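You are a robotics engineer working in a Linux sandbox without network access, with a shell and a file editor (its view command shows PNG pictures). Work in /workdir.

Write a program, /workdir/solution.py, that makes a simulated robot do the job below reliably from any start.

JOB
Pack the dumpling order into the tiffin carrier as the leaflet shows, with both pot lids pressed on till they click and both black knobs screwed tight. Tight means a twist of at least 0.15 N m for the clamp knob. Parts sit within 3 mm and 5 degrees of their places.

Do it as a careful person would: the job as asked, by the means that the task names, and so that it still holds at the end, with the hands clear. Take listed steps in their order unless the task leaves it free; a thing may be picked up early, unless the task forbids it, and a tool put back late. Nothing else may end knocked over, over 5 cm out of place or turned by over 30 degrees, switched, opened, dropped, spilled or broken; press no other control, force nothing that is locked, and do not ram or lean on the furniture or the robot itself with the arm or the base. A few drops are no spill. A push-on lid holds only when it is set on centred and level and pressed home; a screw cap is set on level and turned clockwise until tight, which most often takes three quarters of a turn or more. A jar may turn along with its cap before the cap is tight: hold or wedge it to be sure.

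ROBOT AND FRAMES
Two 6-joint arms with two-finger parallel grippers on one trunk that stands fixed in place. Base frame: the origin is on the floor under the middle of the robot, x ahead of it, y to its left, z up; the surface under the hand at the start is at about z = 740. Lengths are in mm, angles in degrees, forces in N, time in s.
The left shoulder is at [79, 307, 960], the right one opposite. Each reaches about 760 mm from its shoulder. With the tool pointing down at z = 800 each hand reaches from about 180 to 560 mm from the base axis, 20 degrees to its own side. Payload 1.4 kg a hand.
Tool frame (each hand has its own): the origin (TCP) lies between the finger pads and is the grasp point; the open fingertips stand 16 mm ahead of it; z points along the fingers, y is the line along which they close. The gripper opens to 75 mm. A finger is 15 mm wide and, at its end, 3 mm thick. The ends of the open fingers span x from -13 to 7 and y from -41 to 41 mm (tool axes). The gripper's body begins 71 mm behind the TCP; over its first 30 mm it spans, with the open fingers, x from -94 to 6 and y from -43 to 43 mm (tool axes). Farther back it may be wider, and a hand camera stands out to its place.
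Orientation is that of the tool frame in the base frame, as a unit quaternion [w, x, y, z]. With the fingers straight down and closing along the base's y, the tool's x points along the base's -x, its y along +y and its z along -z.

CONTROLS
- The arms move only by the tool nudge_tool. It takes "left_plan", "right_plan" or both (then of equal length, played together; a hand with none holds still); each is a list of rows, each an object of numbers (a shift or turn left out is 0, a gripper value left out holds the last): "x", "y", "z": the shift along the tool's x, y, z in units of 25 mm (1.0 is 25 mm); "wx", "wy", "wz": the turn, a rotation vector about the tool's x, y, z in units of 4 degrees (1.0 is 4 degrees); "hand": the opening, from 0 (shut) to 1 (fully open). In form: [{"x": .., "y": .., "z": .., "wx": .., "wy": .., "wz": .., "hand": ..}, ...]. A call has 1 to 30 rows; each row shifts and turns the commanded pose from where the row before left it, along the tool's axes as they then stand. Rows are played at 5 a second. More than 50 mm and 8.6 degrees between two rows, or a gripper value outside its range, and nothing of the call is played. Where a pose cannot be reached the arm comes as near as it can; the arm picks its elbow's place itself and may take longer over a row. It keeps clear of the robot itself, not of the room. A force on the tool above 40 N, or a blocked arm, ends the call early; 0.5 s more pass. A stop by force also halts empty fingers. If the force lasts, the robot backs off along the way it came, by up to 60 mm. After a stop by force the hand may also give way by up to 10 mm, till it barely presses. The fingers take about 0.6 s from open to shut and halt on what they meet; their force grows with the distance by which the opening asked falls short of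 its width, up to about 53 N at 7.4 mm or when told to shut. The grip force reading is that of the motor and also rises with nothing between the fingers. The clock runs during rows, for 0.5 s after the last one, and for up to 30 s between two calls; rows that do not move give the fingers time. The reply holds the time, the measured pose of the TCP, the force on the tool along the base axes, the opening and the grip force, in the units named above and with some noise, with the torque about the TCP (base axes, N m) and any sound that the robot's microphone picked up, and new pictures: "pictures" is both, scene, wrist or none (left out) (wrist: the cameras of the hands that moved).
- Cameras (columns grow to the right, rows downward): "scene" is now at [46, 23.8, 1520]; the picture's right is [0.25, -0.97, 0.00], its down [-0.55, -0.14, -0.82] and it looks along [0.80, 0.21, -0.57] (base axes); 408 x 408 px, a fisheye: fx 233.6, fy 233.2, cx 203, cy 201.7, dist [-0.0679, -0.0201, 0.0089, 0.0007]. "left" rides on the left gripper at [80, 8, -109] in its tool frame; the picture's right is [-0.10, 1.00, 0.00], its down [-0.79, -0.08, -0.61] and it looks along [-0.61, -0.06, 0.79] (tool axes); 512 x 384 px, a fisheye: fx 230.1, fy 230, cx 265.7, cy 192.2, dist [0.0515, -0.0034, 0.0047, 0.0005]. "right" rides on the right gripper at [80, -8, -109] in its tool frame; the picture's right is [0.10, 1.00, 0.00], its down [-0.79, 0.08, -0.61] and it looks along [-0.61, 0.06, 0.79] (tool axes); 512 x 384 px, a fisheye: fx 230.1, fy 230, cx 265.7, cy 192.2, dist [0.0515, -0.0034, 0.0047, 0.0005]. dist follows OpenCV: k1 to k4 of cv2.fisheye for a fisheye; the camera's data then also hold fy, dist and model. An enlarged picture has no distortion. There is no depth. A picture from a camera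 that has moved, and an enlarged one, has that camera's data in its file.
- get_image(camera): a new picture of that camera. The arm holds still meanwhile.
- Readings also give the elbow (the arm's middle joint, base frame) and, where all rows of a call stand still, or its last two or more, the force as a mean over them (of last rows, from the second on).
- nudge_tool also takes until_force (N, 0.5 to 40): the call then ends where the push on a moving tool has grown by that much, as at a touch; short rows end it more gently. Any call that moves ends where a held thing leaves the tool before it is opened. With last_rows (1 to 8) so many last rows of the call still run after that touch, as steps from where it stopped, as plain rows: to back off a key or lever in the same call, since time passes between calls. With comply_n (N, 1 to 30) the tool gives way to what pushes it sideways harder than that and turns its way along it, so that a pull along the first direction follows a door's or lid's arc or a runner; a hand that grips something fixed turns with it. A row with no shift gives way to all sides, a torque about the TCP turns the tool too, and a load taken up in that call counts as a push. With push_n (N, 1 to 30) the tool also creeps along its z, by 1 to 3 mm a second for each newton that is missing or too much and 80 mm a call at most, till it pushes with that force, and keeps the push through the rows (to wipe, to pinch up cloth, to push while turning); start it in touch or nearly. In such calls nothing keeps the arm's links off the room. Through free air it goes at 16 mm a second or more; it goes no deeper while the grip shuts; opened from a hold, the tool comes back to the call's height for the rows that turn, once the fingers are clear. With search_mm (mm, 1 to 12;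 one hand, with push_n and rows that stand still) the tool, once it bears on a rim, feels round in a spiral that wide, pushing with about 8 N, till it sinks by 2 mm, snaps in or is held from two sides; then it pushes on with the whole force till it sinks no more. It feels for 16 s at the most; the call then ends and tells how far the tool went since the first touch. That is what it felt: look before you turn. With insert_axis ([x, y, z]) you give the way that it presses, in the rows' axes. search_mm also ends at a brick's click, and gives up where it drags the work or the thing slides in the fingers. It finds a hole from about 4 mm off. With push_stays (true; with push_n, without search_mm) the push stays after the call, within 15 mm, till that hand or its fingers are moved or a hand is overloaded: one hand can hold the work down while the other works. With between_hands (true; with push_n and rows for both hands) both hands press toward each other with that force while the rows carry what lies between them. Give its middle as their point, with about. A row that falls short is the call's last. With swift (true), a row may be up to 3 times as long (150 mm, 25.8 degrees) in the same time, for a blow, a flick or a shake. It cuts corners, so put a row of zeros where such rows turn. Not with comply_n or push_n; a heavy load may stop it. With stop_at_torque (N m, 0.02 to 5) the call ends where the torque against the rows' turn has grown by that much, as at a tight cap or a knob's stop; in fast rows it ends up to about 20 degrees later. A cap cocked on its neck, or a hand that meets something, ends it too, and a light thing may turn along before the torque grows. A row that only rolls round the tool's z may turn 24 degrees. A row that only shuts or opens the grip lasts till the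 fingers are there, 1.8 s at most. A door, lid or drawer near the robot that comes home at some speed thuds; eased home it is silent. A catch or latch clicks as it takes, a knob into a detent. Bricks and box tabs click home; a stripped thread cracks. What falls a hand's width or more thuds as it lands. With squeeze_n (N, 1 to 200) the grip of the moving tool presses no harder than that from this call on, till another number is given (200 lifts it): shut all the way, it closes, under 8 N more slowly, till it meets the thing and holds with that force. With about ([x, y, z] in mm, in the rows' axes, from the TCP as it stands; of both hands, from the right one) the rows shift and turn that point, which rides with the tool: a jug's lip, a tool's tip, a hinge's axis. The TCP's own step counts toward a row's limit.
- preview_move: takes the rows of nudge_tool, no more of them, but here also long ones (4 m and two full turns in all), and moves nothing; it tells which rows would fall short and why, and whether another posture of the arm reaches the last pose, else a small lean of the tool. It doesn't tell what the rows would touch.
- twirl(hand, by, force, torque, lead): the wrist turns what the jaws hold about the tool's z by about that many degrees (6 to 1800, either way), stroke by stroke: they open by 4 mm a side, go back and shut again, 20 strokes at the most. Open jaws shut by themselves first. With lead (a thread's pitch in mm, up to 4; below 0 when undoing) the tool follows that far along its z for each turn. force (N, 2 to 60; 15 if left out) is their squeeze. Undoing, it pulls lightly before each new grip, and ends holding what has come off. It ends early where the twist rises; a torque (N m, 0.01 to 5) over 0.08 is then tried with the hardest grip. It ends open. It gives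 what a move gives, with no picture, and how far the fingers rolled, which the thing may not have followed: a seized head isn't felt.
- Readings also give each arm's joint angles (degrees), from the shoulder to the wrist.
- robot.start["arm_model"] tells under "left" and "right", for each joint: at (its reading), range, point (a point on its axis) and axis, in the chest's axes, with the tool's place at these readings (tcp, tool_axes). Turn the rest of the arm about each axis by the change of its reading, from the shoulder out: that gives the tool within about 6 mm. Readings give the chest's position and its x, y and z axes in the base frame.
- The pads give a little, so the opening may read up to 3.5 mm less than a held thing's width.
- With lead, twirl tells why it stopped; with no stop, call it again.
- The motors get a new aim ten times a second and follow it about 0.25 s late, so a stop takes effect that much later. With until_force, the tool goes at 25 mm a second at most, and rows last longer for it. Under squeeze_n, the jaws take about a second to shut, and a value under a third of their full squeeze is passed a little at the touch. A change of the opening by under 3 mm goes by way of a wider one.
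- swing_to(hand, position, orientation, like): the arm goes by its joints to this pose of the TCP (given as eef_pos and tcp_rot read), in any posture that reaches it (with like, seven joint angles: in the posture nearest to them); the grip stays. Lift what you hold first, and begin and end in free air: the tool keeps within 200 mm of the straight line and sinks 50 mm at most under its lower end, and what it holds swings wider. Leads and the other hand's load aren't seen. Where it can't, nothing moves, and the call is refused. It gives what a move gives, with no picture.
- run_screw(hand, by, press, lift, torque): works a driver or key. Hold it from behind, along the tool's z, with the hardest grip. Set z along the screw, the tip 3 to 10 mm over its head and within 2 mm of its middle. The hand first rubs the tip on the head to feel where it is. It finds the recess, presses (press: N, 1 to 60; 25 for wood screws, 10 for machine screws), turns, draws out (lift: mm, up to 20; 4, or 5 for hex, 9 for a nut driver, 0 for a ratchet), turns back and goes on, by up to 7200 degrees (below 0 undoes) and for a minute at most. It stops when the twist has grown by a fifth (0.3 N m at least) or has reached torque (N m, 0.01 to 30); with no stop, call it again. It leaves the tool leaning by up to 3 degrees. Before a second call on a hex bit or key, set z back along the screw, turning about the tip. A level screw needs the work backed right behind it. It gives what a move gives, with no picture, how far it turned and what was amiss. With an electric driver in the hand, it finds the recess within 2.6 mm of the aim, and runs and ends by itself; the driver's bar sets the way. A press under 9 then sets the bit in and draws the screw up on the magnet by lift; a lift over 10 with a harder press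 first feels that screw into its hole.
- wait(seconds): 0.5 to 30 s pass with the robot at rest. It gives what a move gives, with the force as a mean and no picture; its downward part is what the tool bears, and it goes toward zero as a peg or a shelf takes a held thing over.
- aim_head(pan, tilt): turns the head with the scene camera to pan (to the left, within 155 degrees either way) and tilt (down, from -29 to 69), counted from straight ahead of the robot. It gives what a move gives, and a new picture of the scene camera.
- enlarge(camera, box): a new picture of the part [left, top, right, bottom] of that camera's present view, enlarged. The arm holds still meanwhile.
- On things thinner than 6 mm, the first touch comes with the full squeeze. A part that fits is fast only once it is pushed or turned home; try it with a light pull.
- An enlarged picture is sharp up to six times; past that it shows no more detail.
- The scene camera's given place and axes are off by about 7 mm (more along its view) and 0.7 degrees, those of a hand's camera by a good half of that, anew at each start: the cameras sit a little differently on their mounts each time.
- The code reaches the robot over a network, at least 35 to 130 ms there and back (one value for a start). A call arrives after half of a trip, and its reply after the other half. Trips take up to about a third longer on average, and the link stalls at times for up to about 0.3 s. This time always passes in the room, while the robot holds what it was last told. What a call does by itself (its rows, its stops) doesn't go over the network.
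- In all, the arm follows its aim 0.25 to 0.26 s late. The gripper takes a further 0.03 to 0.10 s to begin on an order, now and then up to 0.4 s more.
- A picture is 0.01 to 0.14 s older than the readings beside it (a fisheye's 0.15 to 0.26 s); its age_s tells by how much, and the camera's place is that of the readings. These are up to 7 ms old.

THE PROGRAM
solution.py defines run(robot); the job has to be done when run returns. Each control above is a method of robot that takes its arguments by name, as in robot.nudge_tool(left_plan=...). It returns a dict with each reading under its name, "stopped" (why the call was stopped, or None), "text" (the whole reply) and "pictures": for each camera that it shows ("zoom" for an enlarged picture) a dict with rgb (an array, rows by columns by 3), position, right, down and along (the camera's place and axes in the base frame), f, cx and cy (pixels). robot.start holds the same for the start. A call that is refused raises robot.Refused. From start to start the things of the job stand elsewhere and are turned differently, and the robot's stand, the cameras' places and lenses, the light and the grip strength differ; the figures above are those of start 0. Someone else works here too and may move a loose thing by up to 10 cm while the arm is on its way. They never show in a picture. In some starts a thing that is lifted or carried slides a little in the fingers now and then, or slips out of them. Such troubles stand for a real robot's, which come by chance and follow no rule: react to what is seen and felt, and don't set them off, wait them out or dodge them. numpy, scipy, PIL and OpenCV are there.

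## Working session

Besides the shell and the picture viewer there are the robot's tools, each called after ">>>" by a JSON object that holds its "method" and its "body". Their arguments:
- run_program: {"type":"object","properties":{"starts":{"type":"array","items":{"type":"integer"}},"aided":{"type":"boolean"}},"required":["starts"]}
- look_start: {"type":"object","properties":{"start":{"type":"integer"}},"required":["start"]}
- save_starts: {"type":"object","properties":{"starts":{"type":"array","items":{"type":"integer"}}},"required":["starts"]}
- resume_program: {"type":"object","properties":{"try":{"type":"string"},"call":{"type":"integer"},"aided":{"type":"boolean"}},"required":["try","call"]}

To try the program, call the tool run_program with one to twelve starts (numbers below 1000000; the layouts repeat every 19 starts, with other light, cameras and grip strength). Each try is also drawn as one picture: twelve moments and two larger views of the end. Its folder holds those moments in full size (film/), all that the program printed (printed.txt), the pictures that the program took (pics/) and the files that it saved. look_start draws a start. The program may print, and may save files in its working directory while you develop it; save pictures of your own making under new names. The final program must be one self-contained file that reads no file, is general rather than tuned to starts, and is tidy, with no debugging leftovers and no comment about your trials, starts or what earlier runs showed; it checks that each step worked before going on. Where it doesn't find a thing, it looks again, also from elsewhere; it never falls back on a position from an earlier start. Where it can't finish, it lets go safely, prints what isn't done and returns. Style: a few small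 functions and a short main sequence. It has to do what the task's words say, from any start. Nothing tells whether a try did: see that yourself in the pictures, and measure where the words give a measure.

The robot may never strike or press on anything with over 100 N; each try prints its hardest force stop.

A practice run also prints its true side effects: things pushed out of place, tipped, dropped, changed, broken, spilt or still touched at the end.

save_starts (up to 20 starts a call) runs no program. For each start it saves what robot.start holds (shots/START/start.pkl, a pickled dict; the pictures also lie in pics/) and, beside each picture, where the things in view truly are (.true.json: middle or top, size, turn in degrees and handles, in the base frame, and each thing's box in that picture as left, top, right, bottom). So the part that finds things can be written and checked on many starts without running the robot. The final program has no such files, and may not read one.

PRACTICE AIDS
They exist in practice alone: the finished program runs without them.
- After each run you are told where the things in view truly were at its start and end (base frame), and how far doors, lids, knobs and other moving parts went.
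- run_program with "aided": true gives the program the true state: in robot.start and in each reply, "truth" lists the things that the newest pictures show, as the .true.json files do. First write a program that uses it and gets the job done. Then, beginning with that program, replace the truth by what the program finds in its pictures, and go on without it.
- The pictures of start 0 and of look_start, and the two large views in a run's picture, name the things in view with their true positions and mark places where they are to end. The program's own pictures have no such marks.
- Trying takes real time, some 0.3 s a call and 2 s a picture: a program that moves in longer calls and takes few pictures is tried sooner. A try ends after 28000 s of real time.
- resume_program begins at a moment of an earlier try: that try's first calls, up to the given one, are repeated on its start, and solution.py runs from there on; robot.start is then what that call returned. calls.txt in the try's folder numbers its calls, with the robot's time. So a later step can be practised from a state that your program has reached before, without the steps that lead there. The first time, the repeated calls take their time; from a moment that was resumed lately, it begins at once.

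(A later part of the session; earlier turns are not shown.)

```bash
cd /workdir; cat src/e_arm.py src/f_world.py
```

```text
# ---------------------------------------------------------------- an arm

SIDES = {"left": 1, "right": -1}
# Base, shoulder, elbow, wrist pitch, wrist yaw and roll: each joint's place on the link before it, and its axis.
JOINTS = [((60, 0, 960), 2), ((20, 0, 0), 1), ((0, 0, 264), 1), ((245, 0, 60), 1), ((74, 0, 0), 2), ((0, 0, 0), 0)]
LIMITS = np.array([(-100, 100), (-85, 115), (26, 170), (-86, 86), (-84, 84), (-114, 114)])
SLACK = np.array([.15, .45, .35, .25, .28, .18])    # degrees by which a joint trails its aim
UPPER_ARM, FOREARM, FOREARM_BEND = 264.0, np.hypot(245, 60), np.degrees(np.arctan2(60, 245))
WRIST_TO_TOOL = pose((166.3, 0, -44), rot(0, 90, 0))
# How far the readings may err: each joint, the pose of the arm's foot and that of the tool.
DOUBT = np.diag(np.r_[.5, 1, .5, 4, 1.5, 2, 9, 9, 9, .7, .7, .7, 2, 2, 2, .4, .4, .4] ** 2)
TWIST, LEAD = 0.2, 1.0      # a knob's torque (N m) and thread pitch


class Setback(Exception):
    """Something is not as expected: look again and start the step afresh."""


def links(side, q):
    """The poses of the forearm, the wrist and the tool at the joint angles (any number of them)."""
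    poses = [flat(0, 300 * SIDES[side], 0)]
    for (place, axis), angle in zip(JOINTS, np.moveaxis(q - (0, 0, 90, 0, 0, 0), -1, 0)):
        poses.append(poses[-1] @ pose(place, rot(np.multiply.outer(angle, np.eye(3)[axis]))))
    return poses[3], poses[4], poses[6] @ WRIST_TO_TOOL


def inverse(side, T):
    """The joint angles for tool poses (any number of them); the elbow is straight where they are too far."""
    W = T @ inv(WRIST_TO_TOOL)
    x, y, z = np.moveaxis(W[..., :3, 3] - (60, 300 * SIDES[side], 960), -1, 0)
    base = np.arctan2(y, x)
    c, s = np.cos(base)[..., None], np.sin(base)[..., None]
    ahead, aside = c * W[..., 0, :3] + s * W[..., 1, :3], c * W[..., 1, :3] - s * W[..., 0, :3]
    pitch = np.arctan2(-W[..., 2, 0], ahead[..., 0])
    r, z = np.hypot(x, y) - 20 - 74 * np.cos(pitch), z + 74 * np.sin(pitch)
    bend = np.arccos(np.clip((r * r + z * z - UPPER_ARM ** 2 - FOREARM ** 2) / (2 * UPPER_ARM * FOREARM), -1, 1))
    shoulder = np.arctan2(r, z) - np.arctan2(FOREARM * np.sin(bend), UPPER_ARM + FOREARM * np.cos(bend))
    elbow = bend + np.radians(FOREARM_BEND)
    return np.degrees(np.stack([base, shoulder, elbow, pitch - shoulder - elbow + np.pi / 2,
                                np.arcsin(np.clip(aside[..., 0], -1, 1)), np.arctan2(-aside[..., 2], aside[..., 1])], -1))


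def within_limits(q, spare=0.0):
    """The nearest joint angles inside the limits; a hand that is too far is drawn in at the same height and pitch."""
    q = q + np.maximum(LIMITS[2, 0] - spare - q[..., 2:3], 0) * (0, -.5, 1, -.5, 0, 0)
    return np.clip(q, LIMITS[:, 0] - spare, LIMITS[:, 1] + spare)


def between(A, B, step=30.0, turn=6.0):
    """Poses from A (left out) to B in a straight line."""
    d = gap(A, B)
    count = int(max(norm(d[:3]) / step, norm(d[3:]) / turn)) + 1
    return [shifted(A, d[:3] * k / count, d[3:] * k / count) for k in range(1, count + 1)]


def sweep(start, end, step):
    """Joint angles from start (left out) to end, all joints at once."""
    return np.linspace(start, end, int((abs(end - start) * (1, 1, .8, .7, .7, .5)).max() / step) + 2)[1:]


class Arm:
    """Moves a hand to true poses. How the readings err is learnt from the hand's camera."""

    def __init__(self, robot, side):
        self.robot, self.side = robot, side
        self.errors, self.doubt = np.zeros(18), DOUBT
        self.rest = (np.zeros(6), np.zeros(3))      # what the last look left unexplained, and where
        self.parts = [Thing(kind, np.eye(4)) for kind in ("forearm", "wrist", "hand")]
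        for part, shape in zip(self.parts, (FOREARM_SHAPE, WRIST_SHAPE, None)):
            part.shape, part.margin = shape, 1.5
        self.hand, self.clicked = self.parts[2], False
        self.held = self.origin = None              # what it holds, and where that lay
        self.pads = Thing("pads", np.eye(4))        # carries the held thing, and shifts as that slides
        self.take(robot.start)
        self.command, self.target = self.read, self.q
        self.sense, self.bias = np.ones(6), np.zeros(6)     # each joint's last direction, and its sag
        self.camera = Thing("camera", inv(self.read) @ camera_pose(robot.start["pictures"][side]))
        self.camera.parent = self.pads.parent = self.hand
        self.whole = View(robot.start["pictures"][side], self.camera)
        usual = pose((450, 250 * SIDES[side], 800), DOWN)
        self.learn(inverse(side, usual), usual, (5, 5, 5, 99, 99, 99))

    def take(self, reply):
        w, x, y, z = reply[self.side + "_tcp_rot"]
        self.read = pose(reply[self.side + "_eef_pos"], Rotation.from_quat([x, y, z, w]).as_matrix())
        self.q, self.width = inverse(self.side, self.read), reply[self.side + "_gripper_width"]
        self.reply, self.hand.shape = reply, hand_shape(round(self.width))
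        self.clicked |= "snap" in str(reply.get("heard"))
        for part, T in zip(self.parts, (*self.model(self.q)[:2], self.true(self.q))):
            part.T = T

    def model(self, q, errors=None):
        """Where the forearm, the wrist and the tool are at these readings of the joints."""
        e = self.errors if errors is None else errors
        forearm, wrist, tool = (pose(e[6:9], rot(e[9:12])) @ T for T in links(self.side, q + e[:6]))
        return forearm, wrist, tool @ pose(e[12:15], rot(e[15:]))

    def joints(self, T):
        """The readings of the joints that the model gives for tool poses."""
        e = self.errors
        return inverse(self.side, inv(pose(e[6:9], rot(e[9:12]))) @ T @ inv(pose(e[12:15], rot(e[15:])))) - e[:6]

    def room(self, T):
        """How many degrees the joints stay inside their limits at tool poses; below 0 is out of reach."""
        q = self.joints(T)
        q[..., 2] += min(self.errors[2], 0)
        return np.minimum(q - LIMITS[:, 0], LIMITS[:, 1] - q).min(-1)

    def leftover(self, T):
        return self.rest[0] * np.exp(-(norm(T[:3, 3] - self.rest[1]) / 150) ** 2)

    def true(self, q):
        T = self.model(q)[2]
        return shifted(T, *np.split(self.leftover(T), 2))

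    def aim(self, T):
        return self.joints(shifted(T, *np.split(-self.leftover(T), 2)))

    def slopes(self, q):
        T = self.model(q)[2]
        return np.array([gap(T, self.model(q, self.errors + d)[2]) for d in np.eye(18) * .01]).T / .01

    def uncertainty(self):
        """How far the hand may be off (see fit); less where it has just looked."""
        J = np.kron(np.eye(2), self.hand.T[:3, :3].T) @ self.slopes(self.q)
        play = min(1 + norm(self.hand.at - self.rest[1]) / 100, 2.5)
        return np.hypot(np.sqrt(np.diag(J @ self.doubt @ J.T)), play * np.repeat([1, .25], 3))

    def learn(self, q, T, noise=(1.5, 1.5, 1.5, .35, .35, .35)):
        """Takes in that at the readings q the hand is truly at T."""
        J, before = self.slopes(q), self.errors
        gain = self.doubt @ J.T @ inv(J @ self.doubt @ J.T + np.diag(np.square(noise)))
        for _ in range(3):
            self.errors = before + gain @ (gap(self.model(q)[2], T) + J @ (self.errors - before))
        self.doubt = self.doubt - gain @ J @ self.doubt + 1e-4 * DOUBT
        self.rest = (gap(self.model(q)[2], T), T[:3, 3].copy())

    def commands(self, path):
        """The poses to command for joint angles, each joint led by as much as its friction holds it back."""
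        aims, far = [], self.target
        for q in path:
            self.sense = np.where((q - far) * self.sense < -.1, -self.sense, self.sense)
            far = np.where((q - far) * self.sense > 0, q, far)
            aims.append(q + self.sense * SLACK + self.bias)
        self.target = path[-1]
        return links(self.side, within_limits(np.array(aims), 1.5))[2]

    def follow(self, path, **options):
        return play({self: path}, **options)

    def move(self, goal, step=20.0, **options):
        """Goes to the goal in a straight line."""
        return self.follow([self.aim(T) for T in between(self.true(self.target), goal, step, step / 4)], **options)

    def trim(self, share=.85):
        """Makes up for how far the arm is off its aim."""
        bias = self.bias + share * (self.target - self.q)
        self.bias = bias / max(abs(bias).max() / 4, 1)

    def miss(self, goal, spots=((0, 0, 0),)):
        """How far the spots (tool frame) are from where the goal has them; height counts less."""
        return norm((apply(goal, spots) - apply(self.hand.T, spots)) * (1, 1, .55), axis=1).max()

    def arrive(self, goal, tolerance, spots=((0, 0, 0),), tries=4):
        """Comes down to the goal again and again, always the same way, till it is met."""
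        wanted = self.aim(goal)
        back = self.aim(shifted(goal, 5 * UP)) - wanted
        back += np.where(abs(back) > .15, np.sign(back), -self.sense) * .25
        for k in range(tries):
            self.follow([*sweep(self.target, wanted + back, 2), *(wanted + back * share for share in (1, .5, 0))])
            if self.miss(goal, spots) < tolerance or k == tries - 1:
                return
            self.trim(.5 if k else .85)

    def reset(self):
        """Sets the commanded pose anew, as after a stop it is only roughly known."""
        x, y, z, w = Rotation.from_matrix(self.command[:3, :3]).as_quat().tolist()
        self.take(self.robot.swing_to(hand=self.side, position=self.command[:3, 3].tolist(), orientation=[w, x, y, z]))
        self.bias = np.zeros(6)

    def grip(self, opening, force=200):
        self.take(self.robot.nudge_tool(**{self.side + "_plan": [{"hand": opening / 75}, {}]}, squeeze_n=force))
        return self.width

    def twirl(self, angle):
        """Screws down the knob between the fingers. Returns how far it rolled, and whether the knob came tight."""
        reply = self.robot.twirl(hand=self.side, by=angle, force=15, torque=TWIST, lead=LEAD)
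        self.take(reply)
        self.command = self.commands([self.q])[0]
        return reply.get("fingers rolled", 0), "torque" in str(reply["stopped"])

    def snap(self, around=None, size=60):
        """A view of the hand's camera: all of it, or enlarged to size (mm) round a point."""
        if around is None:
            return View(self.robot.get_image(camera=self.side)["pictures"][self.side], self.camera)
        return enlarged(self.robot, self.side, self.whole, around, size)


def play(paths, opening=None, **options):
    """Takes each arm through its joint angles and lets it come to rest. Returns why it stopped early, if it did."""
    commands = {arm: arm.commands(path) for arm, path in paths.items()}
    stages = [{arm: arm.command for arm in paths}]
    for goals in zip(*commands.values()):
        lines = [between(stages[-1][arm], goal, 48, 8.4) for arm, goal in zip(paths, goals)]
        stages += [{arm: line[min(k, len(line) - 1)] for arm, line in zip(paths, lines)}
                   for k in range(max(map(len, lines)))]
    stages += stages[-1:] * 2
    for first in range(0, len(stages) - 1, 30):
        poses = {arm: [stage[arm] for stage in stages[first:first + 31]] for arm in paths}
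        plans = {arm.side + "_plan": [row(A, B, opening) for A, B in zip(line, line[1:])] for arm, line in poses.items()}
        reply = next(iter(paths)).robot.nudge_tool(**plans, **options)
        for arm, line in poses.items():
            arm.take(reply)
            arm.command = line[-1]
            if reply["stopped"]:
                arm.target, arm.command = arm.q, arm.read
        if reply["stopped"]:
            return reply["stopped"]


def row(A, B, opening):
    step = inv(A) @ B
    values = dict(zip(("x", "y", "z", "wx", "wy", "wz"), np.r_[step[:3, 3] / 25, rotvec(step) / 4].round(5).tolist()))
    return values if opening is None else {**values, "hand": opening / 75}


def enlarged(robot, name, whole, around, size):
    middle, half = whole.pixels(around), whole.f[0] * size / 2 / norm(around - whole.camera.at)
    half = min(max(half, whole.size[0] / 12), whole.size[1] / 2 - 1)
    middle = np.clip(middle, half, whole.size - half)
    area = [int(v) for v in (*(middle - half), *(middle + half))]
    return View(robot.enlarge(camera=name, box=area)["pictures"]["zoom"], whole.camera)


# ---------------------------------------------------------------- what is where

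PARKED = np.array([0, -25, 85, 45, 0, 0.0])     # joint angles: raised, and out of the scene camera's sight
SCENE_PLAY = np.array([1.5, 1.5, 1.5, .15, .15, .15])
STACK = ("frame", "blue tin", "yellow tin", "red tin", "cover")


def slide(thing, across=.25, down=1.5):
    """The freedom (see fit) of a held thing. How far away a small one is can't be seen, so one way must be known."""
    most = max(across, down)
    return np.array([most, .5, most, .3, most, .5] if thing.shape.big else [across, .35, down, .3, .7 * most, .5])


class World:
    """The things of the job as last seen, and the ways to look at them."""

    def __init__(self, robot):
        self.robot, self.things, self.bounds, self.busy = robot, [], None, None
        self.packed = {}                        # the thing that each finished step has put in place
        self.turns = collections.Counter()      # how far each knob has been screwed
        self.arms = [Arm(robot, side) for side in SIDES]
        picture = robot.aim_head(pan=0, tilt=55)["pictures"]["scene"]
        self.head = Thing("camera", camera_pose(picture))
        self.whole = View(picture, self.head)

    def of_kind(self, kind):
        return [thing for thing in self.things if thing.kind == kind]

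    def loose(self, kind):
        return [thing for thing in self.of_kind(kind) if thing not in self.packed.values()]

    def hiders(self):
        return self.things + [part for arm in self.arms for part in arm.parts]

    def missing(self):
        return {kind: KIT[kind][0] - len(self.of_kind(kind)) for kind in KIT if len(self.of_kind(kind)) < KIT[kind][0]}

    def stack(self):
        """The frame and the tins and cover on it, from the bottom up."""
        return sorted((thing for thing in self.things if thing.kind in STACK
                       and (thing.kind == "frame" or thing.parent in self.things)), key=lambda thing: thing.at[2])

    def forget(self, thing):
        self.things = [other for other in self.things if not other.rides_on(thing)]

    def survey(self):
        """Checks the known things and seeks the others with the scene camera; the arms must be parked."""
        places = [(x, y, TABLE + 10) for x in (430, 690) for y in (20, -210, -440, 250, 480)]
        views = [enlarged(self.robot, "scene", self.whole, np.array(p), 320) for p in places]
        top, known = TopView(views, self.bounds), {thing: level(2, 1) for thing in self.things if not thing.parent}
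        self.review(top, fit(views, self.things, self.hiders(), {self.head: SCENE_PLAY, **known}, 5))
        self.seek(top)
        if not self.bounds:
            for _ in range(2):
                fit(views, self.things, self.things,
                    {self.head: np.array([1, 1, 9, .7, .7, .1]), **{thing: level(20, 3) for thing in self.things}}, 3)
            top = TopView(views)
            self.bounds, heights = top.bounds, top.strangers(self.things)
            self.ground = ndimage.maximum_filter(heights, 25)
            self.leeway = CELL * ndimage.distance_transform_edt(heights == TABLE) - 6

    def review(self, top, shares):
        """Forgets the loose things that are no longer where they were, and follows the carrier if it was moved."""
        stack = self.stack()
        for thing, (share, seen) in shares.items():
            if not thing.parent and thing not in stack[:len(stack) > 1] and share < .4 and seen > 8:
                self.forget(thing)
        if len(stack) > 1 and shares[stack[-1]][0] < .35:
            others = [thing for thing in self.things if not thing.rides_on(stack[0])]
            for found in top.find(stack[-1].kind, 1, others, stack[-1].at[2]):
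                turn = yaw_of(stack[0].T) + wrap(yaw_of(found.T) - yaw_of(stack[0].T), 180)
                stack[0].T = flat(*found.at[:2], TABLE, turn)

    def seek(self, top):
        """Seeks what is missing on the bare table, then in tins and on the carrier."""
        for kind, count in self.missing().items():
            self.things += top.find(kind, count, self.things)
        floors = [thing.at[2] + TIN_FLOOR for thing in self.stack()[1:]]
        for z in [TABLE + TIN_FLOOR] + floors[-1:] if self.bounds else ():
            for kind, count in self.missing().items():
                self.things += top.find(kind, count, self.things, z, among=True)

    def look(self, arm, free={}, close=(), reach=6.0):
        """Corrects the poses of the hand, of what it holds and of the free things. Returns how well each is seen.

        close: points and sizes for enlarged views, with which the scene camera looks too.
        """
        views = [arm.snap()] + [arm.snap(*spot) for spot in close]
        free = {arm.hand: arm.uncertainty(), **({arm.pads: slide(arm.held)} if arm.held else {}), **free}
        if close:
            views += [enlarged(self.robot, "scene", self.whole, np.mean([p for p, _ in close], 0), 280)]
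            free[self.head] = SCENE_PLAY
        shown = [thing for thing in self.things if views[0].shows(apply(thing.T, thing.shape.corners[::5])).any()]
        loose = {thing: level(1, .5 * bool(thing.shape.period)) for thing in shown if not thing.parent}
        fit(views, shown, self.hiders(), free, reach)
        shares = fit(views, shown, self.hiders(), {**loose, **free}, 2)
        arm.learn(arm.q, arm.hand.T)
        self.views = views
        for thing in loose:
            if shares[thing][0] < .2 and shares[thing][1] > 25 and norm(thing.at - arm.camera.at) < 320:
                self.follow_up(thing, views[0])
        return collections.defaultdict(lambda: (0, 0), shares)

    def follow_up(self, thing, view):
        """Seeks a thing that isn't seen at its place round about it, in this view and with the scene camera."""
        others = [other for other in self.hiders() if other is not thing]
        for view in (view, enlarged(self.robot, "scene", self.whole, thing.at, 380)):
            for found in TopView([view], self.bounds).find(thing.kind, 1, others):
                if norm(found.at - thing.at) < 130:
                    thing.T = found.T
                    return

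    def find_fingertips(self, arm):
        """Corrects where the camera sits on the hand."""
        tips = Thing("fingertips", arm.hand.T)
        tips.shape = fingertips_shape(arm.width)
        views = [arm.snap(), arm.snap(arm.hand.at, 120)]
        return [fit(views, [tips], [], {arm.camera: np.array([4, 4, 4, 0, 0, 0])}, reach) for reach in (9, 3)][-1][tips]

    def find_bearings(self, arm):
        """Turns the hand's pose till the coloured things fall where its camera sees them."""
        view, start = arm.snap(), arm.hand.T
        hsv = cv2.cvtColor(view.rgb, cv2.COLOR_RGB2HSV)
        turns = np.array(list(itertools.product(range(-8, 9, 2), range(-12, 13, 2), range(-6, 7, 2))))
        backs = np.array([start @ inv(shifted(start, 0, turn)) for turn in turns])
        scores = -.002 * (turns ** 2).sum(1)
        for thing in self.things:
            _, look, length, width, heights = KIT[thing.kind]
            if look in ("red", "blue", "yellow", "leaf", "green"):
                seen = cv2.GaussianBlur(np.float32(has_hue(hsv, look)), (0, 0), 2)
                for rim, weight in ((-8, 1), (24, -.5)):
                    points = apply(thing.T, outline(length + rim, width + rim, 8, np.mean(heights), steps=3))
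                    points = points @ backs[:, :3, :3].transpose(0, 2, 1) + backs[:, None, :3, 3]
                    u, v = np.moveaxis(np.clip(view.pixels(points), 0, view.size - 1).astype(int), -1, 0)
                    scores += weight * (seen[v, u] * view.shows(points)).mean(1)
        arm.hand.T = shifted(start, 0, turns[scores.argmax()])
        for reach in (16, 6):
            shares = fit([view], self.things, self.hiders(), {arm.hand: np.array([8, 8, 8, 3, 3, 3])}, reach)
        arm.learn(arm.q, arm.hand.T)
        return agreement(shares)
```

```bash
cd /workdir; cat src/g_plan.py
```

```text
# ---------------------------------------------------------------- grasps, and ways to carry things

# pick: the tool on the thing as it lies; hold: the same once the closing fingers have drawn it in line.
Grasp = collections.namedtuple("Grasp", "pick hold opening cost")
Way = collections.namedtuple("Way", "arm grasp goal cost")
NEAR, WIDE = 2.0, 10.0      # clearance where the hand has looked, and on its way
# For things gripped from above: their width, and how high the fingertips stay above their foot.
TOP_GRIPS = {"parcel": (28, 7.5), "pot": (38, 9), "dish": (35, 9), "lid": (45, 2), "knob": (26, 3.5), "cover": (23, 4.5)}


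def attitude(yaw=0, pitch=0, lean=0):
    """Tool axes: pitched about the line along which the fingers close, and that line leaning."""
    return rot(0, 0, yaw) @ rot(lean, 0, 0) @ rot(0, -pitch, 0) @ DOWN


def from_above(kind, x, R):
    width, floor = TOP_GRIPS[kind]
    tips = box((-7, 7), (-width / 2 - 3, width / 2 + 3), [5]) @ R.T
    return backed(pose((x, 0, floor - tips[:, 2].min()), R), 11)


def tin_grasps():
    """One long wall between the fingers; a leaning hand reaches farther, and tips the empty tin up as it shuts."""
    for side, flip, x, pitch, lean in itertools.product(
            (0, 180), (0, 180), (0, -20, 20, -32, 32, -55, 55), (0, -10, 10, -20, 20, -32, 32, 45), (0, 10, 20, 30, 38, 44)):
        rim, depth = flat(0, 0, 0, side) @ pose((x, -41, TIN_HEIGHT)), min(25, 28 * np.cos(np.radians(lean)))
        hold, slant = backed(pose(R=attitude(flip, pitch)), 16 - depth), depth * np.tan(np.radians(lean))
        yield Grasp(rim @ pose(R=rot(lean, 0, 0)) @ pose((0, -slant / 2, 0)) @ hold, rim @ hold, max(18, slant + 10),
                    abs(x) / 40 + abs(pitch) / 25 + (lean / 25) ** 2)


def handle_grasps():
    for yaw, x, pitch, lean in itertools.product((0, 180), (0, -15, 15), (0, -15, 15, -30, 30), range(-72, 73, 8)):
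        hold = backed(pose((x, 0, BAR), attitude(yaw, pitch, lean)), 4)
        yield Grasp(hold, hold, 28, abs(x) / 20 + abs(pitch) / 25 + (lean / 45) ** 2)


def long_grasps(kind, offsets):
    """Across a parcel or the cover's ridge; fingers that come askew turn it as they shut."""
    manners = [(askew, 0, 11) for askew in (0, -20, 20, -35, 35, -45, 45)] + [(0, lean, 5) for lean in (0, -7, 7)]
    for yaw, x, pitch, (askew, lean, spare) in itertools.product(
            (0, 180), offsets, (0, -10, 10, -20, 20, -30, 30, 38, 45), manners):
        hold, a = from_above(kind, x, attitude(yaw, pitch)), np.radians(abs(askew))
        pick = flat(x, 0, 0, askew) @ flat(-x, 0, 0) @ from_above(kind, x, attitude(yaw, pitch, lean))
        yield Grasp(pick, hold, (TOP_GRIPS[kind][0] + 18 * np.sin(a)) / np.cos(a) + spare,
                    abs(x) / (112 if kind == "cover" else 14) + (pitch / 25) ** 2 + max(pitch, 0) / 50
                    + abs(askew) / 15 + abs(lean) / 4 + (11 - spare) / 4)


def round_grasps(kind):
    for yaw, pitch in itertools.product(range(0, 360, 15), (0, -10, 10, -20, 20, 30, 38, 44, 49)):
        hold = from_above(kind, 0, attitude(yaw, pitch))
        yield Grasp(hold, hold, TOP_GRIPS[kind][0] + 12, abs(pitch) / 15)


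@functools.lru_cache(None)
def grasps(kind):
    """All grasps of a kind of thing, as one Grasp of arrays."""
    family = (tin_grasps() if "tin" in kind else handle_grasps() if kind == "handle"
              else long_grasps(kind, (0, -14, 14)) if kind == "parcel"
              else long_grasps(kind, (0, -25, 25, -55, 55)) if kind == "cover" else round_grasps(kind))
    return Grasp(*map(np.array, zip(*family)))


def clearance(world, arm, q, width, ignore, load=None):
    """For each set of joint angles, how far the arm and its load (points in the tool frame) keep from everything."""
    forearm, wrist, tool = arm.model(q)
    hand = np.vstack([hand_shape(round(width)).cloud(7), CAMERA_SHAPE.cloud(9)])
    parts = [(forearm, FOREARM_SHAPE.cloud(20), 12), (wrist, WRIST_SHAPE.cloud(20), 12),
             (tool, hand, .04 * norm(hand, axis=1) - .7)] + [(tool, load, 0)] * (load is not None)
    points = np.concatenate([apply(T, cloud) for T, cloud, _ in parts], 1)
    cells, z = cells_of(points), points[..., 2] + NEAR - 1
    gaps = np.maximum(z - world.ground[cells], np.minimum(z - TABLE, world.leeway[cells]))
    low = points[..., 2] < TABLE + ROD_TOP + 35
    some, least = points[low], gaps[low]
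    for thing in world.things:
        corners = apply(thing.T, thing.shape.corners)
        near = ((some > corners.min(0) - 30) & (some < corners.max(0) + 30)).all(1)
        if thing is not ignore and near.any():
            least[near] = np.minimum(least[near], thing.distance(some[near]))
    gaps[low] = least
    return (gaps - np.concatenate([np.broadcast_to(play, len(cloud)) for _, cloud, play in parts])).min(1)


def way_out(world, arm, T, width, ignore, load=None, least=-2.0):
    """How far the hand must draw back from T (straight up, with a load) to be in the open; None if it can't."""
    steps = np.arange(0, 200, 8.0)
    poses = backed(T, steps) if load is None else shifted(T, np.outer(steps, UP))
    q = arm.joints(poses)
    blocked = (arm.room(poses) < min(least, 0)) | (clearance(world, arm, q, width, ignore) < least)
    count = np.argmax(np.r_[blocked, True])
    if count > 4:
        free = clearance(world, arm, q[4:count], width, None if load is None else ignore, load) > WIDE + 1
        return steps[4 + free.argmax()] if free.any() else None


def load_of(thing, hold):
    return apply(inv(hold), thing.shape.cloud(9))


def strain(arm, T):
    """A cost for poses near the end of the arm's reach."""
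    room = np.minimum(arm.room(T), arm.room(shifted(T, 32 * UP)))
    return np.where(room > 1, (np.maximum(16 - room, 0) / 9) ** 2, np.inf)


def find_way(world, thing, goals, upright=False, tries=250):
    """The easiest arm, grasp and goal (of poses, each with a cost) for carrying the thing in one go."""
    family, start = grasps(thing.kind), thing.T
    poses, extra = map(np.array, zip(*goals))
    exact = poses[0, 2, 3] > TABLE + 1 and not thing.shape.big      # a steep hand can't see well how it holds these
    usable = tilt_of(family.hold) > 180 - (1 if upright else 90 if not exact else 22 if thing.kind == "parcel" else 31)
    if thing.parent:
        usable &= abs(family.pick - family.hold).max((1, 2)) < 1e-6
    costs = np.full((len(world.arms), len(family.cost), len(goals)), np.inf)
    for table, arm in zip(costs, world.arms):
        first = family.cost + strain(arm, start @ family.pick) + .3 * (arm is not world.busy)
        rows = np.isfinite(first) & usable
        table[rows] = first[rows, None] + extra + strain(arm, poses @ family.hold[rows, None])
    checked = set()
    for _ in range(tries):
        a, g, k = np.unravel_index(costs.argmin(), costs.shape)
        if np.isinf(costs[a, g, k]):
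            return None
        arm, grasp = world.arms[a], Grasp(*(column[g] for column in family))
        if (a, g) not in checked and not can_stop(world, arm, thing, start, grasp.pick, grasp):
            costs[a, g] = np.inf
        elif can_stop(world, arm, thing, poses[k], grasp.hold, grasp._replace(opening=release_width(thing))):
            return Way(arm, grasp, k, costs[a, g, k])
        checked.add((a, g))
        costs[a, g, k] = np.inf


def release_width(thing):
    return TOP_GRIPS[thing.kind][0] + 5 if thing.kind in TOP_GRIPS else 24 if thing.kind == "handle" else 12


def can_stop(world, arm, thing, T, tool, grasp):
    """Whether the hand gets to and from the thing at T, both empty and with it."""
    with thing.supposed(T):
        return all(way_out(world, arm, T @ tool, grasp.opening, thing, load, NEAR)
                   for load in (None, load_of(thing, grasp.hold)))


def free_spots(world, thing, reserved=()):
    """Places on the table with room round them for the thing, those near it and within easy reach first."""
    others = [other for other in world.things if other is not thing]
    room = np.where(world.ground > TABLE, 0, distance_from(others + list(reserved)))
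    room[:int((world.bounds[0] + 10 - CORNER[0]) / CELL)] = 0
    yaws = range(0, 180, 15 if thing.shape.big else 45) if thing.shape.period else [0]
    spots = np.array([flat(0, 0, TABLE, yaw) for yaw in yaws])
    spots = shifted(spots[:, None], box(np.arange(world.bounds[0] + 25, 720, 12), np.arange(-480, 520, 12), [0])).reshape(-1, 4, 4)
    space = room[cells_of(apply(spots, thing.shape.cloud(12)))].min(1)
    x, y = spots[:, :2, 3].T
    costs = (norm(spots[:, :2, 3] - thing.at[:2], axis=1) / 150 + np.maximum(np.hypot(x - 60, abs(y) - 300) - 470, 0) / 20
             + np.maximum(32 - space, 0) / 8 + np.maximum(world.bounds[0] + 50 - x, 0) / 20)
    costs[space < 16] = np.inf
    while np.isfinite(costs.min()):
        best = spots[costs.argmin()]
        yield best
        costs[(norm(spots[:, :2, 3] - best[:2, 3], axis=1) < 30) & (spots[:, :2, 0] @ best[:2, 0] > .9)] = np.inf


def alike(thing, T):
    """The poses in which the thing looks as it does at T."""
    return [T @ flat(0, 0, 0, yaw) for yaw in range(0, 360, thing.shape.period or 15)]


def rake_strokes(thing):
    """Tool poses with the shut fingers hooked over the thing's far side, each with the way to pull and a cost.

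    A short hook comes down on the far edge; a full one clears it.
    """
    cloud = thing.shape.cloud(4) @ thing.T[:3, :3].T
    for heading, aside in itertools.product(range(-50, 51, 10), range(-60, 61, 15)):
        axes = rot(0, 0, heading)
        ahead, across, up = (cloud @ axes).T
        askew = abs(wrap(heading - yaw_of(thing.T), 90)) * bool(thing.shape.period)
        for tilt, roll, short in itertools.product((40, 46, 52, 57), (-90, 90), (0, .8)):
            if ((abs(across - aside) < 3) & (up > 8)).any():
                beyond = ahead + (1 - short) * (up - 2) * np.tan(np.radians(tilt + 8))
                tip = thing.at + axes @ (beyond[(abs(across - aside) < 9) & (up > 8)].max() + 4, aside, 4.5)
                yield (backed(pose(tip, attitude(heading, tilt) @ rot(0, 0, roll)), 16), -axes[:, 0],
                       3 * abs(aside) / thing.shape.size + askew / 20 + tilt / 20 + short)


def find_rake(world, thing):
    """The arm, its pose and its stroke for raking the thing nearer; None if there is none."""
    room = distance_from([other for other in world.things if other is not thing])
    cloud, options = apply(thing.T, thing.shape.cloud(12)), []
    for (tool, way, cost), length in itertools.product(rake_strokes(thing), (130, 100, 70)):
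        swept = cloud + np.arange(20, length + 15, 10)[:, None, None] * way
        if room[cells_of(swept)].min() > 10:
            options.append((tool, length * way, cost - length / 40))
    if options:
        tools, strokes, costs = map(np.array, zip(*options))
        costs = np.array([costs + strain(arm, tools) + strain(arm, shifted(tools, strokes)) for arm in world.arms])
        for a, k in zip(*np.unravel_index(costs.argsort(None)[:min(200, np.isfinite(costs).sum())], costs.shape)):
            arm, path = world.arms[a], shifted(tools[k], np.linspace(0, strokes[k], 8))
            if clearance(world, arm, arm.joints(path), 0, thing).min() > NEAR:
                return arm, tools[k], strokes[k]


def kept_level(arm, q):
    """Joint angles much like these, along which the hand tilts no more than from the first to the last."""
    T = arm.model(q)[2]
    ups = np.einsum("nij,nj->ni", T[:, :3, :3], unit(np.linspace(T[0, 2, :3], T[-1, 2, :3], len(q))))
    return within_limits(arm.joints(shifted(T, 0, np.degrees(np.cross(ups, UP)))), 1.5)


def route(world, arm, end, width):
    """Joint angles that take the arm and its load from where it is to end, round everything."""
    held, start = arm.held, arm.target
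    in_hand = inv(arm.hand.T) @ held.T if held else None
    load = load_of(held, inv(in_hand)) if held else None
    ends = np.array([start, end])
    margin = min(WIDE, clearance(world, arm, ends, width, held, load).min() - 2)

    def vias(q):
        T = arm.model(q)[2]
        inward = unit(np.r_[np.array([60, 300 * SIDES[arm.side]]) - T[:2, 3], 0])
        shifts = [up * UP + pull * inward for up in (20, 0, 50, 90, 130, 170, 230) for pull in (0, 50, 110, 180)]
        return within_limits(arm.joints(shifted(T, np.array(shifts))))

    def leg(i, j, step):
        q = sweep(stops[i], stops[j], step)
        return kept_level(arm, np.vstack([stops[i], q]))[1:] if held else q

    @functools.lru_cache(None)
    def is_free(i, j):
        q = leg(i, j, 1.2)
        if held:
            path, usual = arm.model(q)[2] @ in_hand, arm.model(ends)[2] @ in_hand
            if (tilt_of(path).max() > tilt_of(usual).max() + 15
                    or path[:, 0, 3].min() < min(world.bounds[0] + 10, usual[:, 0, 3].min() - 15)):
                return False
        gaps = clearance(world, arm, q, width, held, load)
        return gaps.min() > margin + 6 * (min(i, j) > 1)

    stops = np.vstack([ends, vias(start), vias(end)])
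    places = np.c_[arm.model(stops)[2][:, :3, 3], stops]
    lengths, half = norm(places[:, None] - places, axis=-1), len(stops) // 2 + 1
    for i, j in sorted(itertools.product(range(2, half), range(half, len(stops))),
                       key=lambda ij: lengths[0, ij[0]] + lengths[ij] + lengths[ij[1], 1]):
        if is_free(0, i) and is_free(j, 1) and is_free(i, j):
            legs = [leg(a, b, 3 if held else 4.5) for a, b in ((0, i), (i, j), (j, 1))]
            return np.vstack([np.vstack([q, q[-1]]) for q in legs])
    raise Setback("no free path for the %s hand" % arm.side)


# ---------------------------------------------------------------- where the carrier is packed

def plate_gap(path, thing):
    """How near the frame's plate comes to the thing on its way through these poses."""
    points = apply(inv(np.array(path)), apply(thing.T, thing.shape.cloud(12)))
    return norm(np.maximum(abs(points[..., :2]) - (75, 9.3), 0), axis=-1).min() - 31


def plan_station(world, frame):
    """A path for the frame to a place that both hands reach from above, and the things in its way."""
    options, start = [], frame.T
    yaw = yaw_of(start) + wrap(90 - yaw_of(start), 180)
    nearest = max(world.bounds[0] + 42, 370)
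    for x, y, turn in itertools.product(np.arange(nearest, max(nearest, 430) + 1, 15), range(-30, 31, 15), (0, .5, .85)):
        end = flat(x, y, TABLE, yaw)
        via = flat(start[0, 3] + turn * (x - start[0, 3]), start[1, 3], TABLE, yaw) if turn else start
        path = between(start, via, 12, 2) + between(via, end, 12, 2)
        blockers = [thing for thing in world.things if thing is not frame and not thing.parent and (
            plate_gap(path, thing) < min(14, plate_gap([start], thing) - 3)
            or plate_gap([end], thing) < (14 if thing.shape.big else 36))]
        cost = sum(6 if thing.shape.big else 1 for thing in blockers) + abs(y) / 30 + max(x - 400, 0) / 40 + turn / 5
        options.append((cost, path, blockers))
    return min(options, key=lambda option: option[0])[1:]


def rod_grasp(world, arm, frame, path):
    """How this hand holds the rod on its side all along the path, in the frame's axes."""
    poses, x = np.array([frame.T] + path[::3] + path[-1:]), ROD * SIDES[arm.side] * np.sign(frame.T[1, 0])
    options = []
    for heading, pitch in itertools.product(range(0, 61, 10), range(20, 76, 5)):
        hold = backed(pose((x, 0, 112), attitude(-np.sign(frame.T[1, 0]) * 90 - SIDES[arm.side] * heading, pitch)), 2)
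        options.append((strain(arm, poses @ hold).max() + pitch / 40 + abs(heading - 25) / 40, hold))
    for cost, hold in sorted(options, key=lambda option: option[0]):
        if (np.isfinite(cost) and way_out(world, arm, frame.T @ hold, 30, frame, least=NEAR)
                and clearance(world, arm, arm.joints(poses @ hold), 30, frame).min() > WIDE):
            return hold
    raise Setback("the %s hand can't reach its rod" % arm.side)


def seats(thing, x, z):
    """The poses, relative to its holder, in which the thing may be set down at x and z, each with a cost."""
    if thing.kind != "parcel":
        return [(T, 0) for T in alike(thing, flat(x, 0, z))]
    return [(T @ pose(R=rot(roll, pitch, 0)), (abs(roll) + abs(pitch)) / 8)
            for T in alike(thing, flat(x, 0, z, 90)) for roll in (0, -6, 6) for pitch in (0, -5, 5)]
```

```bash
cd /workdir; cat src/h_moves.py
```

```text
# ---------------------------------------------------------------- picking up and setting down

# For each kind: the squeeze, and the width of what lies between the fingers.
GRIPS = {"parcel": (3, 23.5), "pot": (25, 38), "dish": (25, 35), "lid": (30, 45), "knob": (40, 25.7),
         "cover": (50, 23), "handle": (50, 14.4)}
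TIN_GRIP = (200, 2.8)
ROOM = Thing("room", np.eye(4))


def expect(condition, trouble):
    if not condition:
        raise Setback(trouble)


def go(arm, goal, step=20.0, **options):
    stopped = arm.move(goal, step, **options)
    expect(not stopped and arm.miss(goal) < 35, stopped or "the %s hand is blocked" % arm.side)


def park(world, arm):
    if abs(arm.target - PARKED).max() > 5:
        stopped = arm.follow(route(world, arm, PARKED, arm.width))
        expect(not stopped, stopped)


def travel(world, arm, goal, opening=None):
    stopped = arm.follow(route(world, arm, arm.aim(goal), opening or arm.width), opening=opening)
    expect(not stopped, stopped)


def use(world, arm):
    """Gets the other arm out of this one's way."""
    for other in world.arms:
        if other is not arm:
            park(world, other)
    if world.busy is not arm:
        arm.reset()
    world.busy = arm


def back_off(world, arm, thing):
    go(arm, backed(arm.hand.T, way_out(world, arm, arm.hand.T, arm.width, thing) or 56), 9)


def see(world, arm, thing, shift):
    """Looks at a thing that may be off by about shift: along the rod that it is on, or else lying flat."""
    freedom = level(shift, shift * 30 / thing.shape.size * bool(thing.shape.period))
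    if thing.parent and thing.parent.kind == "frame":
        freedom = np.array([0, 0, shift, 0, 0, 0])
    share, seen = world.look(arm, {thing: freedom}, reach=max(6, 1.6 * shift))[thing]
    expect(share > (.25 if thing.parent else .4) and seen > 8, "the %s is not where it was" % thing.kind)


def reach_for(world, arm, thing, tool, opening, doubt=4.0):
    """Brings the open fingers round the thing, to the pose tool in its frame; the thing may be off by doubt."""
    back = way_out(world, arm, thing.T @ tool, opening, thing)
    expect(back, "no room for the hand at the %s" % thing.kind)
    travel(world, arm, backed(thing.T @ tool, back), opening)
    see(world, arm, thing, doubt)
    arm.arrive(backed(thing.T @ tool, 26), 1.5)
    see(world, arm, thing, .4 * doubt)
    go(arm, thing.T @ tool, 7)
    if 1.4 < arm.miss(thing.T @ tool) < 7:
        arm.trim(.6)
        arm.arrive(thing.T @ tool, 1.4, tries=2)
    expect(arm.miss(thing.T @ tool) < 4, "the hand can't get to the %s" % thing.kind)


def is_gripped(arm, thing):
    return arm.width > max(GRIPS.get(thing.kind, TIN_GRIP)[1] - 5, 1.2)


def take_hold(arm, thing, pick, hold):
    """Shuts the fingers on the thing, which from then on rides with them (see Grasp)."""
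    tool, (force, width) = thing.T @ pick, GRIPS.get(thing.kind, TIN_GRIP)
    arm.grip(0, force)
    expect(is_gripped(arm, thing) and arm.width < width + 4, "the fingers missed the %s" % thing.kind)
    plumb = pose(R=rot(0, np.degrees(np.arctan2(-hold[2, 0], -hold[2, 2])), 0))
    arm.pads.local = pose(apply(inv(arm.hand.T), tool[:3, 3]) * (1, 0, 1)) @ plumb
    arm.held, arm.origin = thing, (tool, thing.at[2])
    thing.parent, thing.local = arm.pads, inv(hold @ plumb)
    if thing.kind == "parcel":
        thing.shape = parcel_shape(arm.width + .5)


def pick_up(world, arm, thing, grasp):
    use(world, arm)
    reach_for(world, arm, thing, grasp.pick, grasp.opening)
    tool = thing.T @ grasp.pick
    up = way_out(world, arm, tool, grasp.opening, thing, load_of(thing, grasp.hold)) or 40
    take_hold(arm, thing, grasp.pick, grasp.hold)
    go(arm, shifted(tool, up * UP), 10)
    arm.trim()
    check_held(world, arm, 3, .8)


def check_held(world, arm, across=.25, down=1.5, close=()):
    """Measures how the thing lies in the fingers; it may have moved so far across and down."""
    thing = arm.held
    expect(is_gripped(arm, thing), "the %s has slipped out" % thing.kind)
    shares = world.look(arm, {arm.pads: slide(thing, across, down)}, close, 3 + 1.7 * max(across, down))
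    share, seen = shares[thing]
    expect(share > .35 or seen < 8, "the %s has shifted in the fingers" % thing.kind)
    return shares


def holding_at(arm, T):
    """The tool's pose at which what it holds is at T."""
    return T @ inv(arm.held.T) @ arm.hand.T


def clearance_over(world, arm, T, least=-2.0):
    """How far above T the held thing is in the open; None if the hand can't lift it there."""
    tool = holding_at(arm, T)
    return way_out(world, arm, tool, release_width(arm.held), arm.held, load_of(arm.held, inv(T) @ tool), least)


def easiest_seat(world, arm, holder, options):
    """Of poses in the holder's frame, each with a cost, the easiest for the thing as it lies in the hand."""
    poses, costs = map(np.array, zip(*options))
    costs = costs + strain(arm, holding_at(arm, holder.T @ poses))
    for least, k in itertools.product((NEAR, 0, -2), costs.argsort()[:min(80, np.isfinite(costs).sum())]):
        if clearance_over(world, arm, holder.T @ poses[k], least):
            return poses[k]
    raise Setback("no room to set the %s down" % arm.held.kind)


def bring(world, arm, goal):
    """Carries the held thing to the open air over its goal."""
    travel(world, arm, holding_at(arm, shifted(goal, (clearance_over(world, arm, goal) or 60) * UP)))


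def align(world, arm, holder, seat, height, tolerance, close=False):
    """Holds the thing over its seat (a pose in the holder's frame), by eye."""
    thing = arm.held
    ends = [(x, 0, 0) for x in (-1, 1)] * np.array(thing.shape.corners[:, 0].max() * .9 * bool(thing.shape.period))
    for k in range(5):
        spots = [(apply(thing.T, end + (0, 0, 12)), 70) for end in np.unique(ends, axis=0)] if close and k else ()
        shares = check_held(world, arm, close=spots)
        carrier = {part: shares[part] for part in world.stack()}
        expect(agreement(carrier) > .25 or not k and sum(seen for _, seen in carrier.values()) < 60,
               "the carrier is not where it was")
        tool, spots = holding_at(arm, shifted(holder.T @ seat, height * UP)), apply(inv(arm.hand.T) @ thing.T, ends)
        if k and arm.miss(tool, spots) < tolerance + .1 * (k - 1):
            return
        arm.arrive(tool, .9 * tolerance, spots)


def let_go(world, arm, holder, seat):
    """Opens the fingers and draws them back; should they meet something as they open, it tries a little higher."""
    thing = arm.held
    for _ in range(3):
        if arm.grip(release_width(thing)) > release_width(thing) - 2:
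            break
        arm.grip(0, GRIPS.get(thing.kind, TIN_GRIP)[0])
        go(arm, shifted(arm.true(arm.target), 2.5 * UP))
    arm.held, arm.bias, thing.shape = None, arm.bias * .3, SHAPES[thing.kind]
    thing.parent, thing.local = None if holder is ROOM else holder, flat(*seat[:3, 3], yaw_of(seat))
    back_off(world, arm, thing)


def set_down(world, arm, spot):
    """Sets the held thing on the table."""
    thing = arm.held
    bring(world, arm, spot)
    check_held(world, arm)
    arm.arrive(holding_at(arm, shifted(spot, 10 * UP)), 2)
    go(arm, holding_at(arm, spot), 4)
    let_go(world, arm, ROOM, spot)
    thing.local[2, 3] = TABLE
    see(world, arm, thing, 2.5)


def look_down(world, arm, thing):
    """Measures from straight above where a thing lies in its tin."""
    poses = np.array([pose(thing.at, attitude(yaw, pitch)) @ pose((-55, 0, -back))
                      for yaw in range(0, 360, 15) for pitch in (0, -10, -20) for back in (70, 90)])
    q = arm.joints(poses)
    costs = np.maximum(10 - arm.room(poses), 0) + norm(q - arm.q, axis=1) / 20
    clear = (k for k in costs.argsort() if arm.room(poses[k]) > 0 and clearance(world, arm, q[[k]], arm.width, None) > WIDE)
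    travel(world, arm, next((poses[k] for k in clear), arm.hand.T))
    freedom = level(2.5, 3 * bool(thing.shape.period))
    share, seen = world.look(arm, {thing: freedom}, [(thing.at + 15 * UP, 120)])[thing]
    expect(share > .25 and seen > 8, "the %s is not in its place" % thing.kind)


def set_in(world, arm, tin, seat):
    """Sets the held thing into its bay or ring. While it is seen off its place, it is gripped again and moved over."""
    thing, place = arm.held, flat(*seat[:3, 3], yaw_of(seat))
    bring(world, arm, tin.T @ seat)
    align(world, arm, tin, seat, 10, 1.1)
    for tries_left in (3, 2, 1, 0):
        go(arm, holding_at(arm, shifted(tin.T @ seat, -UP)), 4)
        tool, seat = inv(tin.T) @ arm.hand.T, place
        let_go(world, arm, tin, place)
        look_down(world, arm, thing)
        error = gap(place, thing.local)
        off = max(norm(error[:2]), .6 * abs(error[5]))
        if off < 1.7 or off > 6 or not tries_left:
            return expect(off < 4, "the %s is off its place" % thing.kind)
        hold = inv(thing.local) @ tool
        reach_for(world, arm, thing, hold, release_width(thing) + 3, doubt=0)
        take_hold(arm, thing, hold, hold)
        arm.arrive(holding_at(arm, shifted(tin.T @ place, 3 * UP)), .7)


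def cap(world, arm, tin, seat):
    """Sets the held lid on its pot; unless it clicks at once, the shut fingers press it home."""
    lid, arm.clicked = arm.held, False
    pot = min(world.of_kind("pot"), key=lambda pot: norm(pot.at - apply(tin.T, seat[:3, 3])))
    bring(world, arm, tin.T @ seat)
    world.look(arm, {pot: level(.4, 0)})
    seat = flat(*pot.local[:2, 3], seat[2, 3], yaw_of(seat))
    align(world, arm, tin, seat, 12, .9, close=True)
    go(arm, holding_at(arm, shifted(tin.T @ seat, -3 * UP)), 3)
    let_go(world, arm, tin, seat)
    if not arm.clicked:
        arm, grasp = stand_over(world, lid)
        arm.clicked, top = False, backed(pose((0, 0, 10), grasp.hold[:3, :3]), 16)
        reach_for(world, arm, lid, backed(top, 5), 0)
        for depth in (9, 16, 24):
            if not arm.clicked:
                go(arm, backed(lid.T @ top, -depth), 4)
        go(arm, backed(lid.T @ top, 60), 9)
    expect(arm.clicked, "the lid doesn't click")


def stand_over(world, thing):
    """The arm and the upright grasp with which to work on a thing where it is."""
    way = find_way(world, thing, [(thing.T, 0)], upright=True)
    expect(way, "no hand gets at the %s" % thing.kind)
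    use(world, way.arm)
    return way.arm, way.grasp


def is_home(world, arm, thing):
    """Whether a thing on the rods has gone all the way down."""
    seat, spots = thing.local, thing.shape.corners * (1, 1, 0)
    close = [(apply(thing.T, (0, 0, 10)), max(2.4 * thing.shape.size, 80))]
    freedom = np.array([.7, .7, 3, 2, 2, .5] if thing.shape.big else [.3, .3, 3, 0, 0, 0])
    share, _ = world.look(arm, {thing: freedom}, close)[thing]
    proud, thing.local = (apply(thing.local, spots)[:, 2] - seat[2, 3]).max(), seat
    return share > .4 and proud < 3.5


def feel_down(arm, tool):
    """Goes down to the pose; where something holds the hand up, it feels round in a small circle."""
    go(arm, tool, 2.5)
    high = arm.hand.at[2] - tool[2, 3]
    if high > 5:
        arm.follow([arm.aim(shifted(tool, rot(0, 0, angle) @ (3, 0, high - 4))) for angle in range(0, 391, 30)])
        go(arm, tool, 2.5)


def thread(world, arm, frame, seat):
    """Lowers the held thing's eyes over the rods, down to its seat. After a miss it aims a little nearer or farther."""
    thing = arm.held
    eyes = np.array([(x, 0, EYE_TOP - 3 if "tin" in thing.kind else 0) for x in ((-ROD, ROD) if thing.shape.big else [0])])
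    above, depth = ROD_TOP - eyes[0, 2] - seat[2, 3], 10 if thing.shape.big else 15
    bring(world, arm, frame.T @ seat)
    for shift in (0, 1.3, -2.6, 1.3, 2.6, -5.2, 2.6):
        arm.pads.local = arm.pads.local @ pose((shift, 0, 0))
        align(world, arm, frame, seat, above + 4.5, .9, close=True)
        feel_down(arm, holding_at(arm, shifted(frame.T @ seat, (above - depth) * UP)))
        check_held(world, arm, down=3, close=[(p, 70) for p in apply(thing.T, eyes)])
        at = apply(inv(frame.T) @ thing.T, eyes)
        if at[:, 2].max() < ROD_TOP - depth + 5.5 and norm(abs(at[:, :2]) - (ROD, 0), axis=1).max() < 4:
            break
        go(arm, shifted(arm.hand.T, 14 * UP), 5)
    else:
        raise Setback("the %s won't go onto the rods" % thing.kind)
    for height in [*np.arange(above - 50, 10, -45), 6] if above > 25 else ():
        go(arm, holding_at(arm, shifted(frame.T @ seat, height * UP)), 5)
        check_held(world, arm)
    go(arm, holding_at(arm, shifted(frame.T @ seat, -2.5 * UP)), 4)
    let_go(world, arm, frame, seat)
    if not is_home(world, arm, thing):
        thing.attach(None)
        raise Setback("the %s hasn't gone down the rods" % thing.kind)


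def turn_knob(world, knob):
    """Gives a knob on its rod a round of turns with a fresh grip. Returns whether it was tight from the first."""
    knob.local[2, 3] = max(THREAD_TOP - world.turns[knob] * LEAD, KNOB_SEAT)
    arm, grasp = stand_over(world, knob)
    reach_for(world, arm, knob, backed(grasp.pick, 2.5), grasp.opening, doubt=1.5)
    start = arm.hand.at[2]
    rolled, tight = arm.twirl(600)
    world.turns[knob] += rolled / 360
    strayed = abs(arm.hand.at[2] - start) > 4
    back_off(world, arm, knob)
    arm.reset()
    return tight and rolled < 45 and not strayed


def screw(world, knob, tight):
    """Turns a knob down its rod: most of the way, or till it is tight."""
    for _ in range(6):
        if not tight and world.turns[knob] > 3 or turn_knob(world, knob):
            return expect(world.turns[knob] > 2.5, "the knob binds before it is down")
    raise Setback("the knob doesn't come tight")


# ---------------------------------------------------------------- making room, and bringing things within reach

def put_aside(world, thing, spots):
    """Carries the thing to one of the spots (the first ones rather), if a hand can."""
    goals = [(T, k / 4) for k, spot in enumerate(spots) for T in alike(thing, spot)]
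    way = goals and find_way(world, thing, goals)
    if way:
        pick_up(world, way.arm, thing, way.grasp)
        set_down(world, way.arm, easiest_seat(world, way.arm, ROOM, goals))
    return bool(way)


def clear_away(world, thing, reserved):
    return put_aside(world, thing, itertools.islice(free_spots(world, thing, reserved), 16))


def rake(world, thing, arm, tool, stroke):
    """Draws the thing toward the robot with the shut fingers, and finds it anew."""
    use(world, arm)
    hook = inv(thing.T) @ tool
    travel(world, arm, shifted(tool, 32 * UP), 0)
    see(world, arm, thing, 4)
    arm.arrive(shifted(thing.T @ hook, 18 * UP), 1.5)
    see(world, arm, thing, 1.5)
    go(arm, thing.T @ hook, 5)
    go(arm, shifted(thing.T @ hook, stroke), 7)
    thing.T = shifted(thing.T, stroke)
    go(arm, shifted(arm.hand.T, 40 * UP), 7)
    park(world, arm)
    world.forget(thing)
    world.survey()


def bring_near(world, thing, goals):
    """For a thing that no hand carries to a goal in one go: sets it down half way, rakes it, or clears its front."""
    def leads_on(spot):
        with thing.supposed(spot):
            way = find_way(world, thing, goals, tries=40)
        return way and way.cost < 5

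    if put_aside(world, thing, filter(leads_on, itertools.islice(free_spots(world, thing), 30))):
        return
    if way := "tin" not in thing.kind and find_rake(world, thing):
        return rake(world, thing, *way)
    front = thing.at + np.outer(np.arange(0, 130, 20), (-1, 0, 0)) + 10 * UP
    others = sorted((other for other in world.things if not other.parent and other not in (thing, world.stack()[0])),
                    key=lambda other: other.distance(front).min())
    expect(any(clear_away(world, other, [Thing(other.kind, other.T)]) for other in others if other.distance(front).min() < 60),
           "the %s is out of reach" % thing.kind)


def draw_frame(world, frame, path):
    """Draws the frame along the path with a hand on each rod."""
    holds = {arm: rod_grasp(world, arm, frame, path) for arm in world.arms}
    for arm, hold in holds.items():
        reach_for(world, arm, frame, hold, 30)
    for arm in holds:
        arm.grip(0)
        expect(3 < arm.width < 8, "the fingers missed a rod")
    play({arm: [arm.aim(shifted(T @ hold, 6 * UP)) for T in path[:1] + path] for arm, hold in holds.items()})
    for arm in holds:
        arm.trim()
    play({arm: [arm.aim(shifted(path[-1] @ hold, z * UP)) for z in (6, 6, 3, 0, -3)] for arm, hold in holds.items()})
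    shift = np.mean([arm.hand.at - (path[-1] @ hold)[:3, 3] for arm, hold in holds.items()], 0)
    frame.T = shifted(path[-1], shift * (1, 1, 0))
    for arm in holds:
        arm.grip(30)
        arm.bias = arm.bias * 0
    for arm in holds:
        back_off(world, arm, frame)
        see(world, arm, frame, 6)


def fetch_frame(world):
    frame = world.of_kind("frame")[0]
    path, blockers = plan_station(world, frame)
    reserved = [Thing("frame", T) for T in [*path[::2], *shifted(path[-1], box((-20, 20), (-20, 20), [0]))]]
    while blockers:
        moved = next((thing for thing in blockers if clear_away(world, thing, reserved)), None)
        expect(moved, "the frame's way can't be cleared")
        blockers.remove(moved)
    draw_frame(world, frame, path)
```

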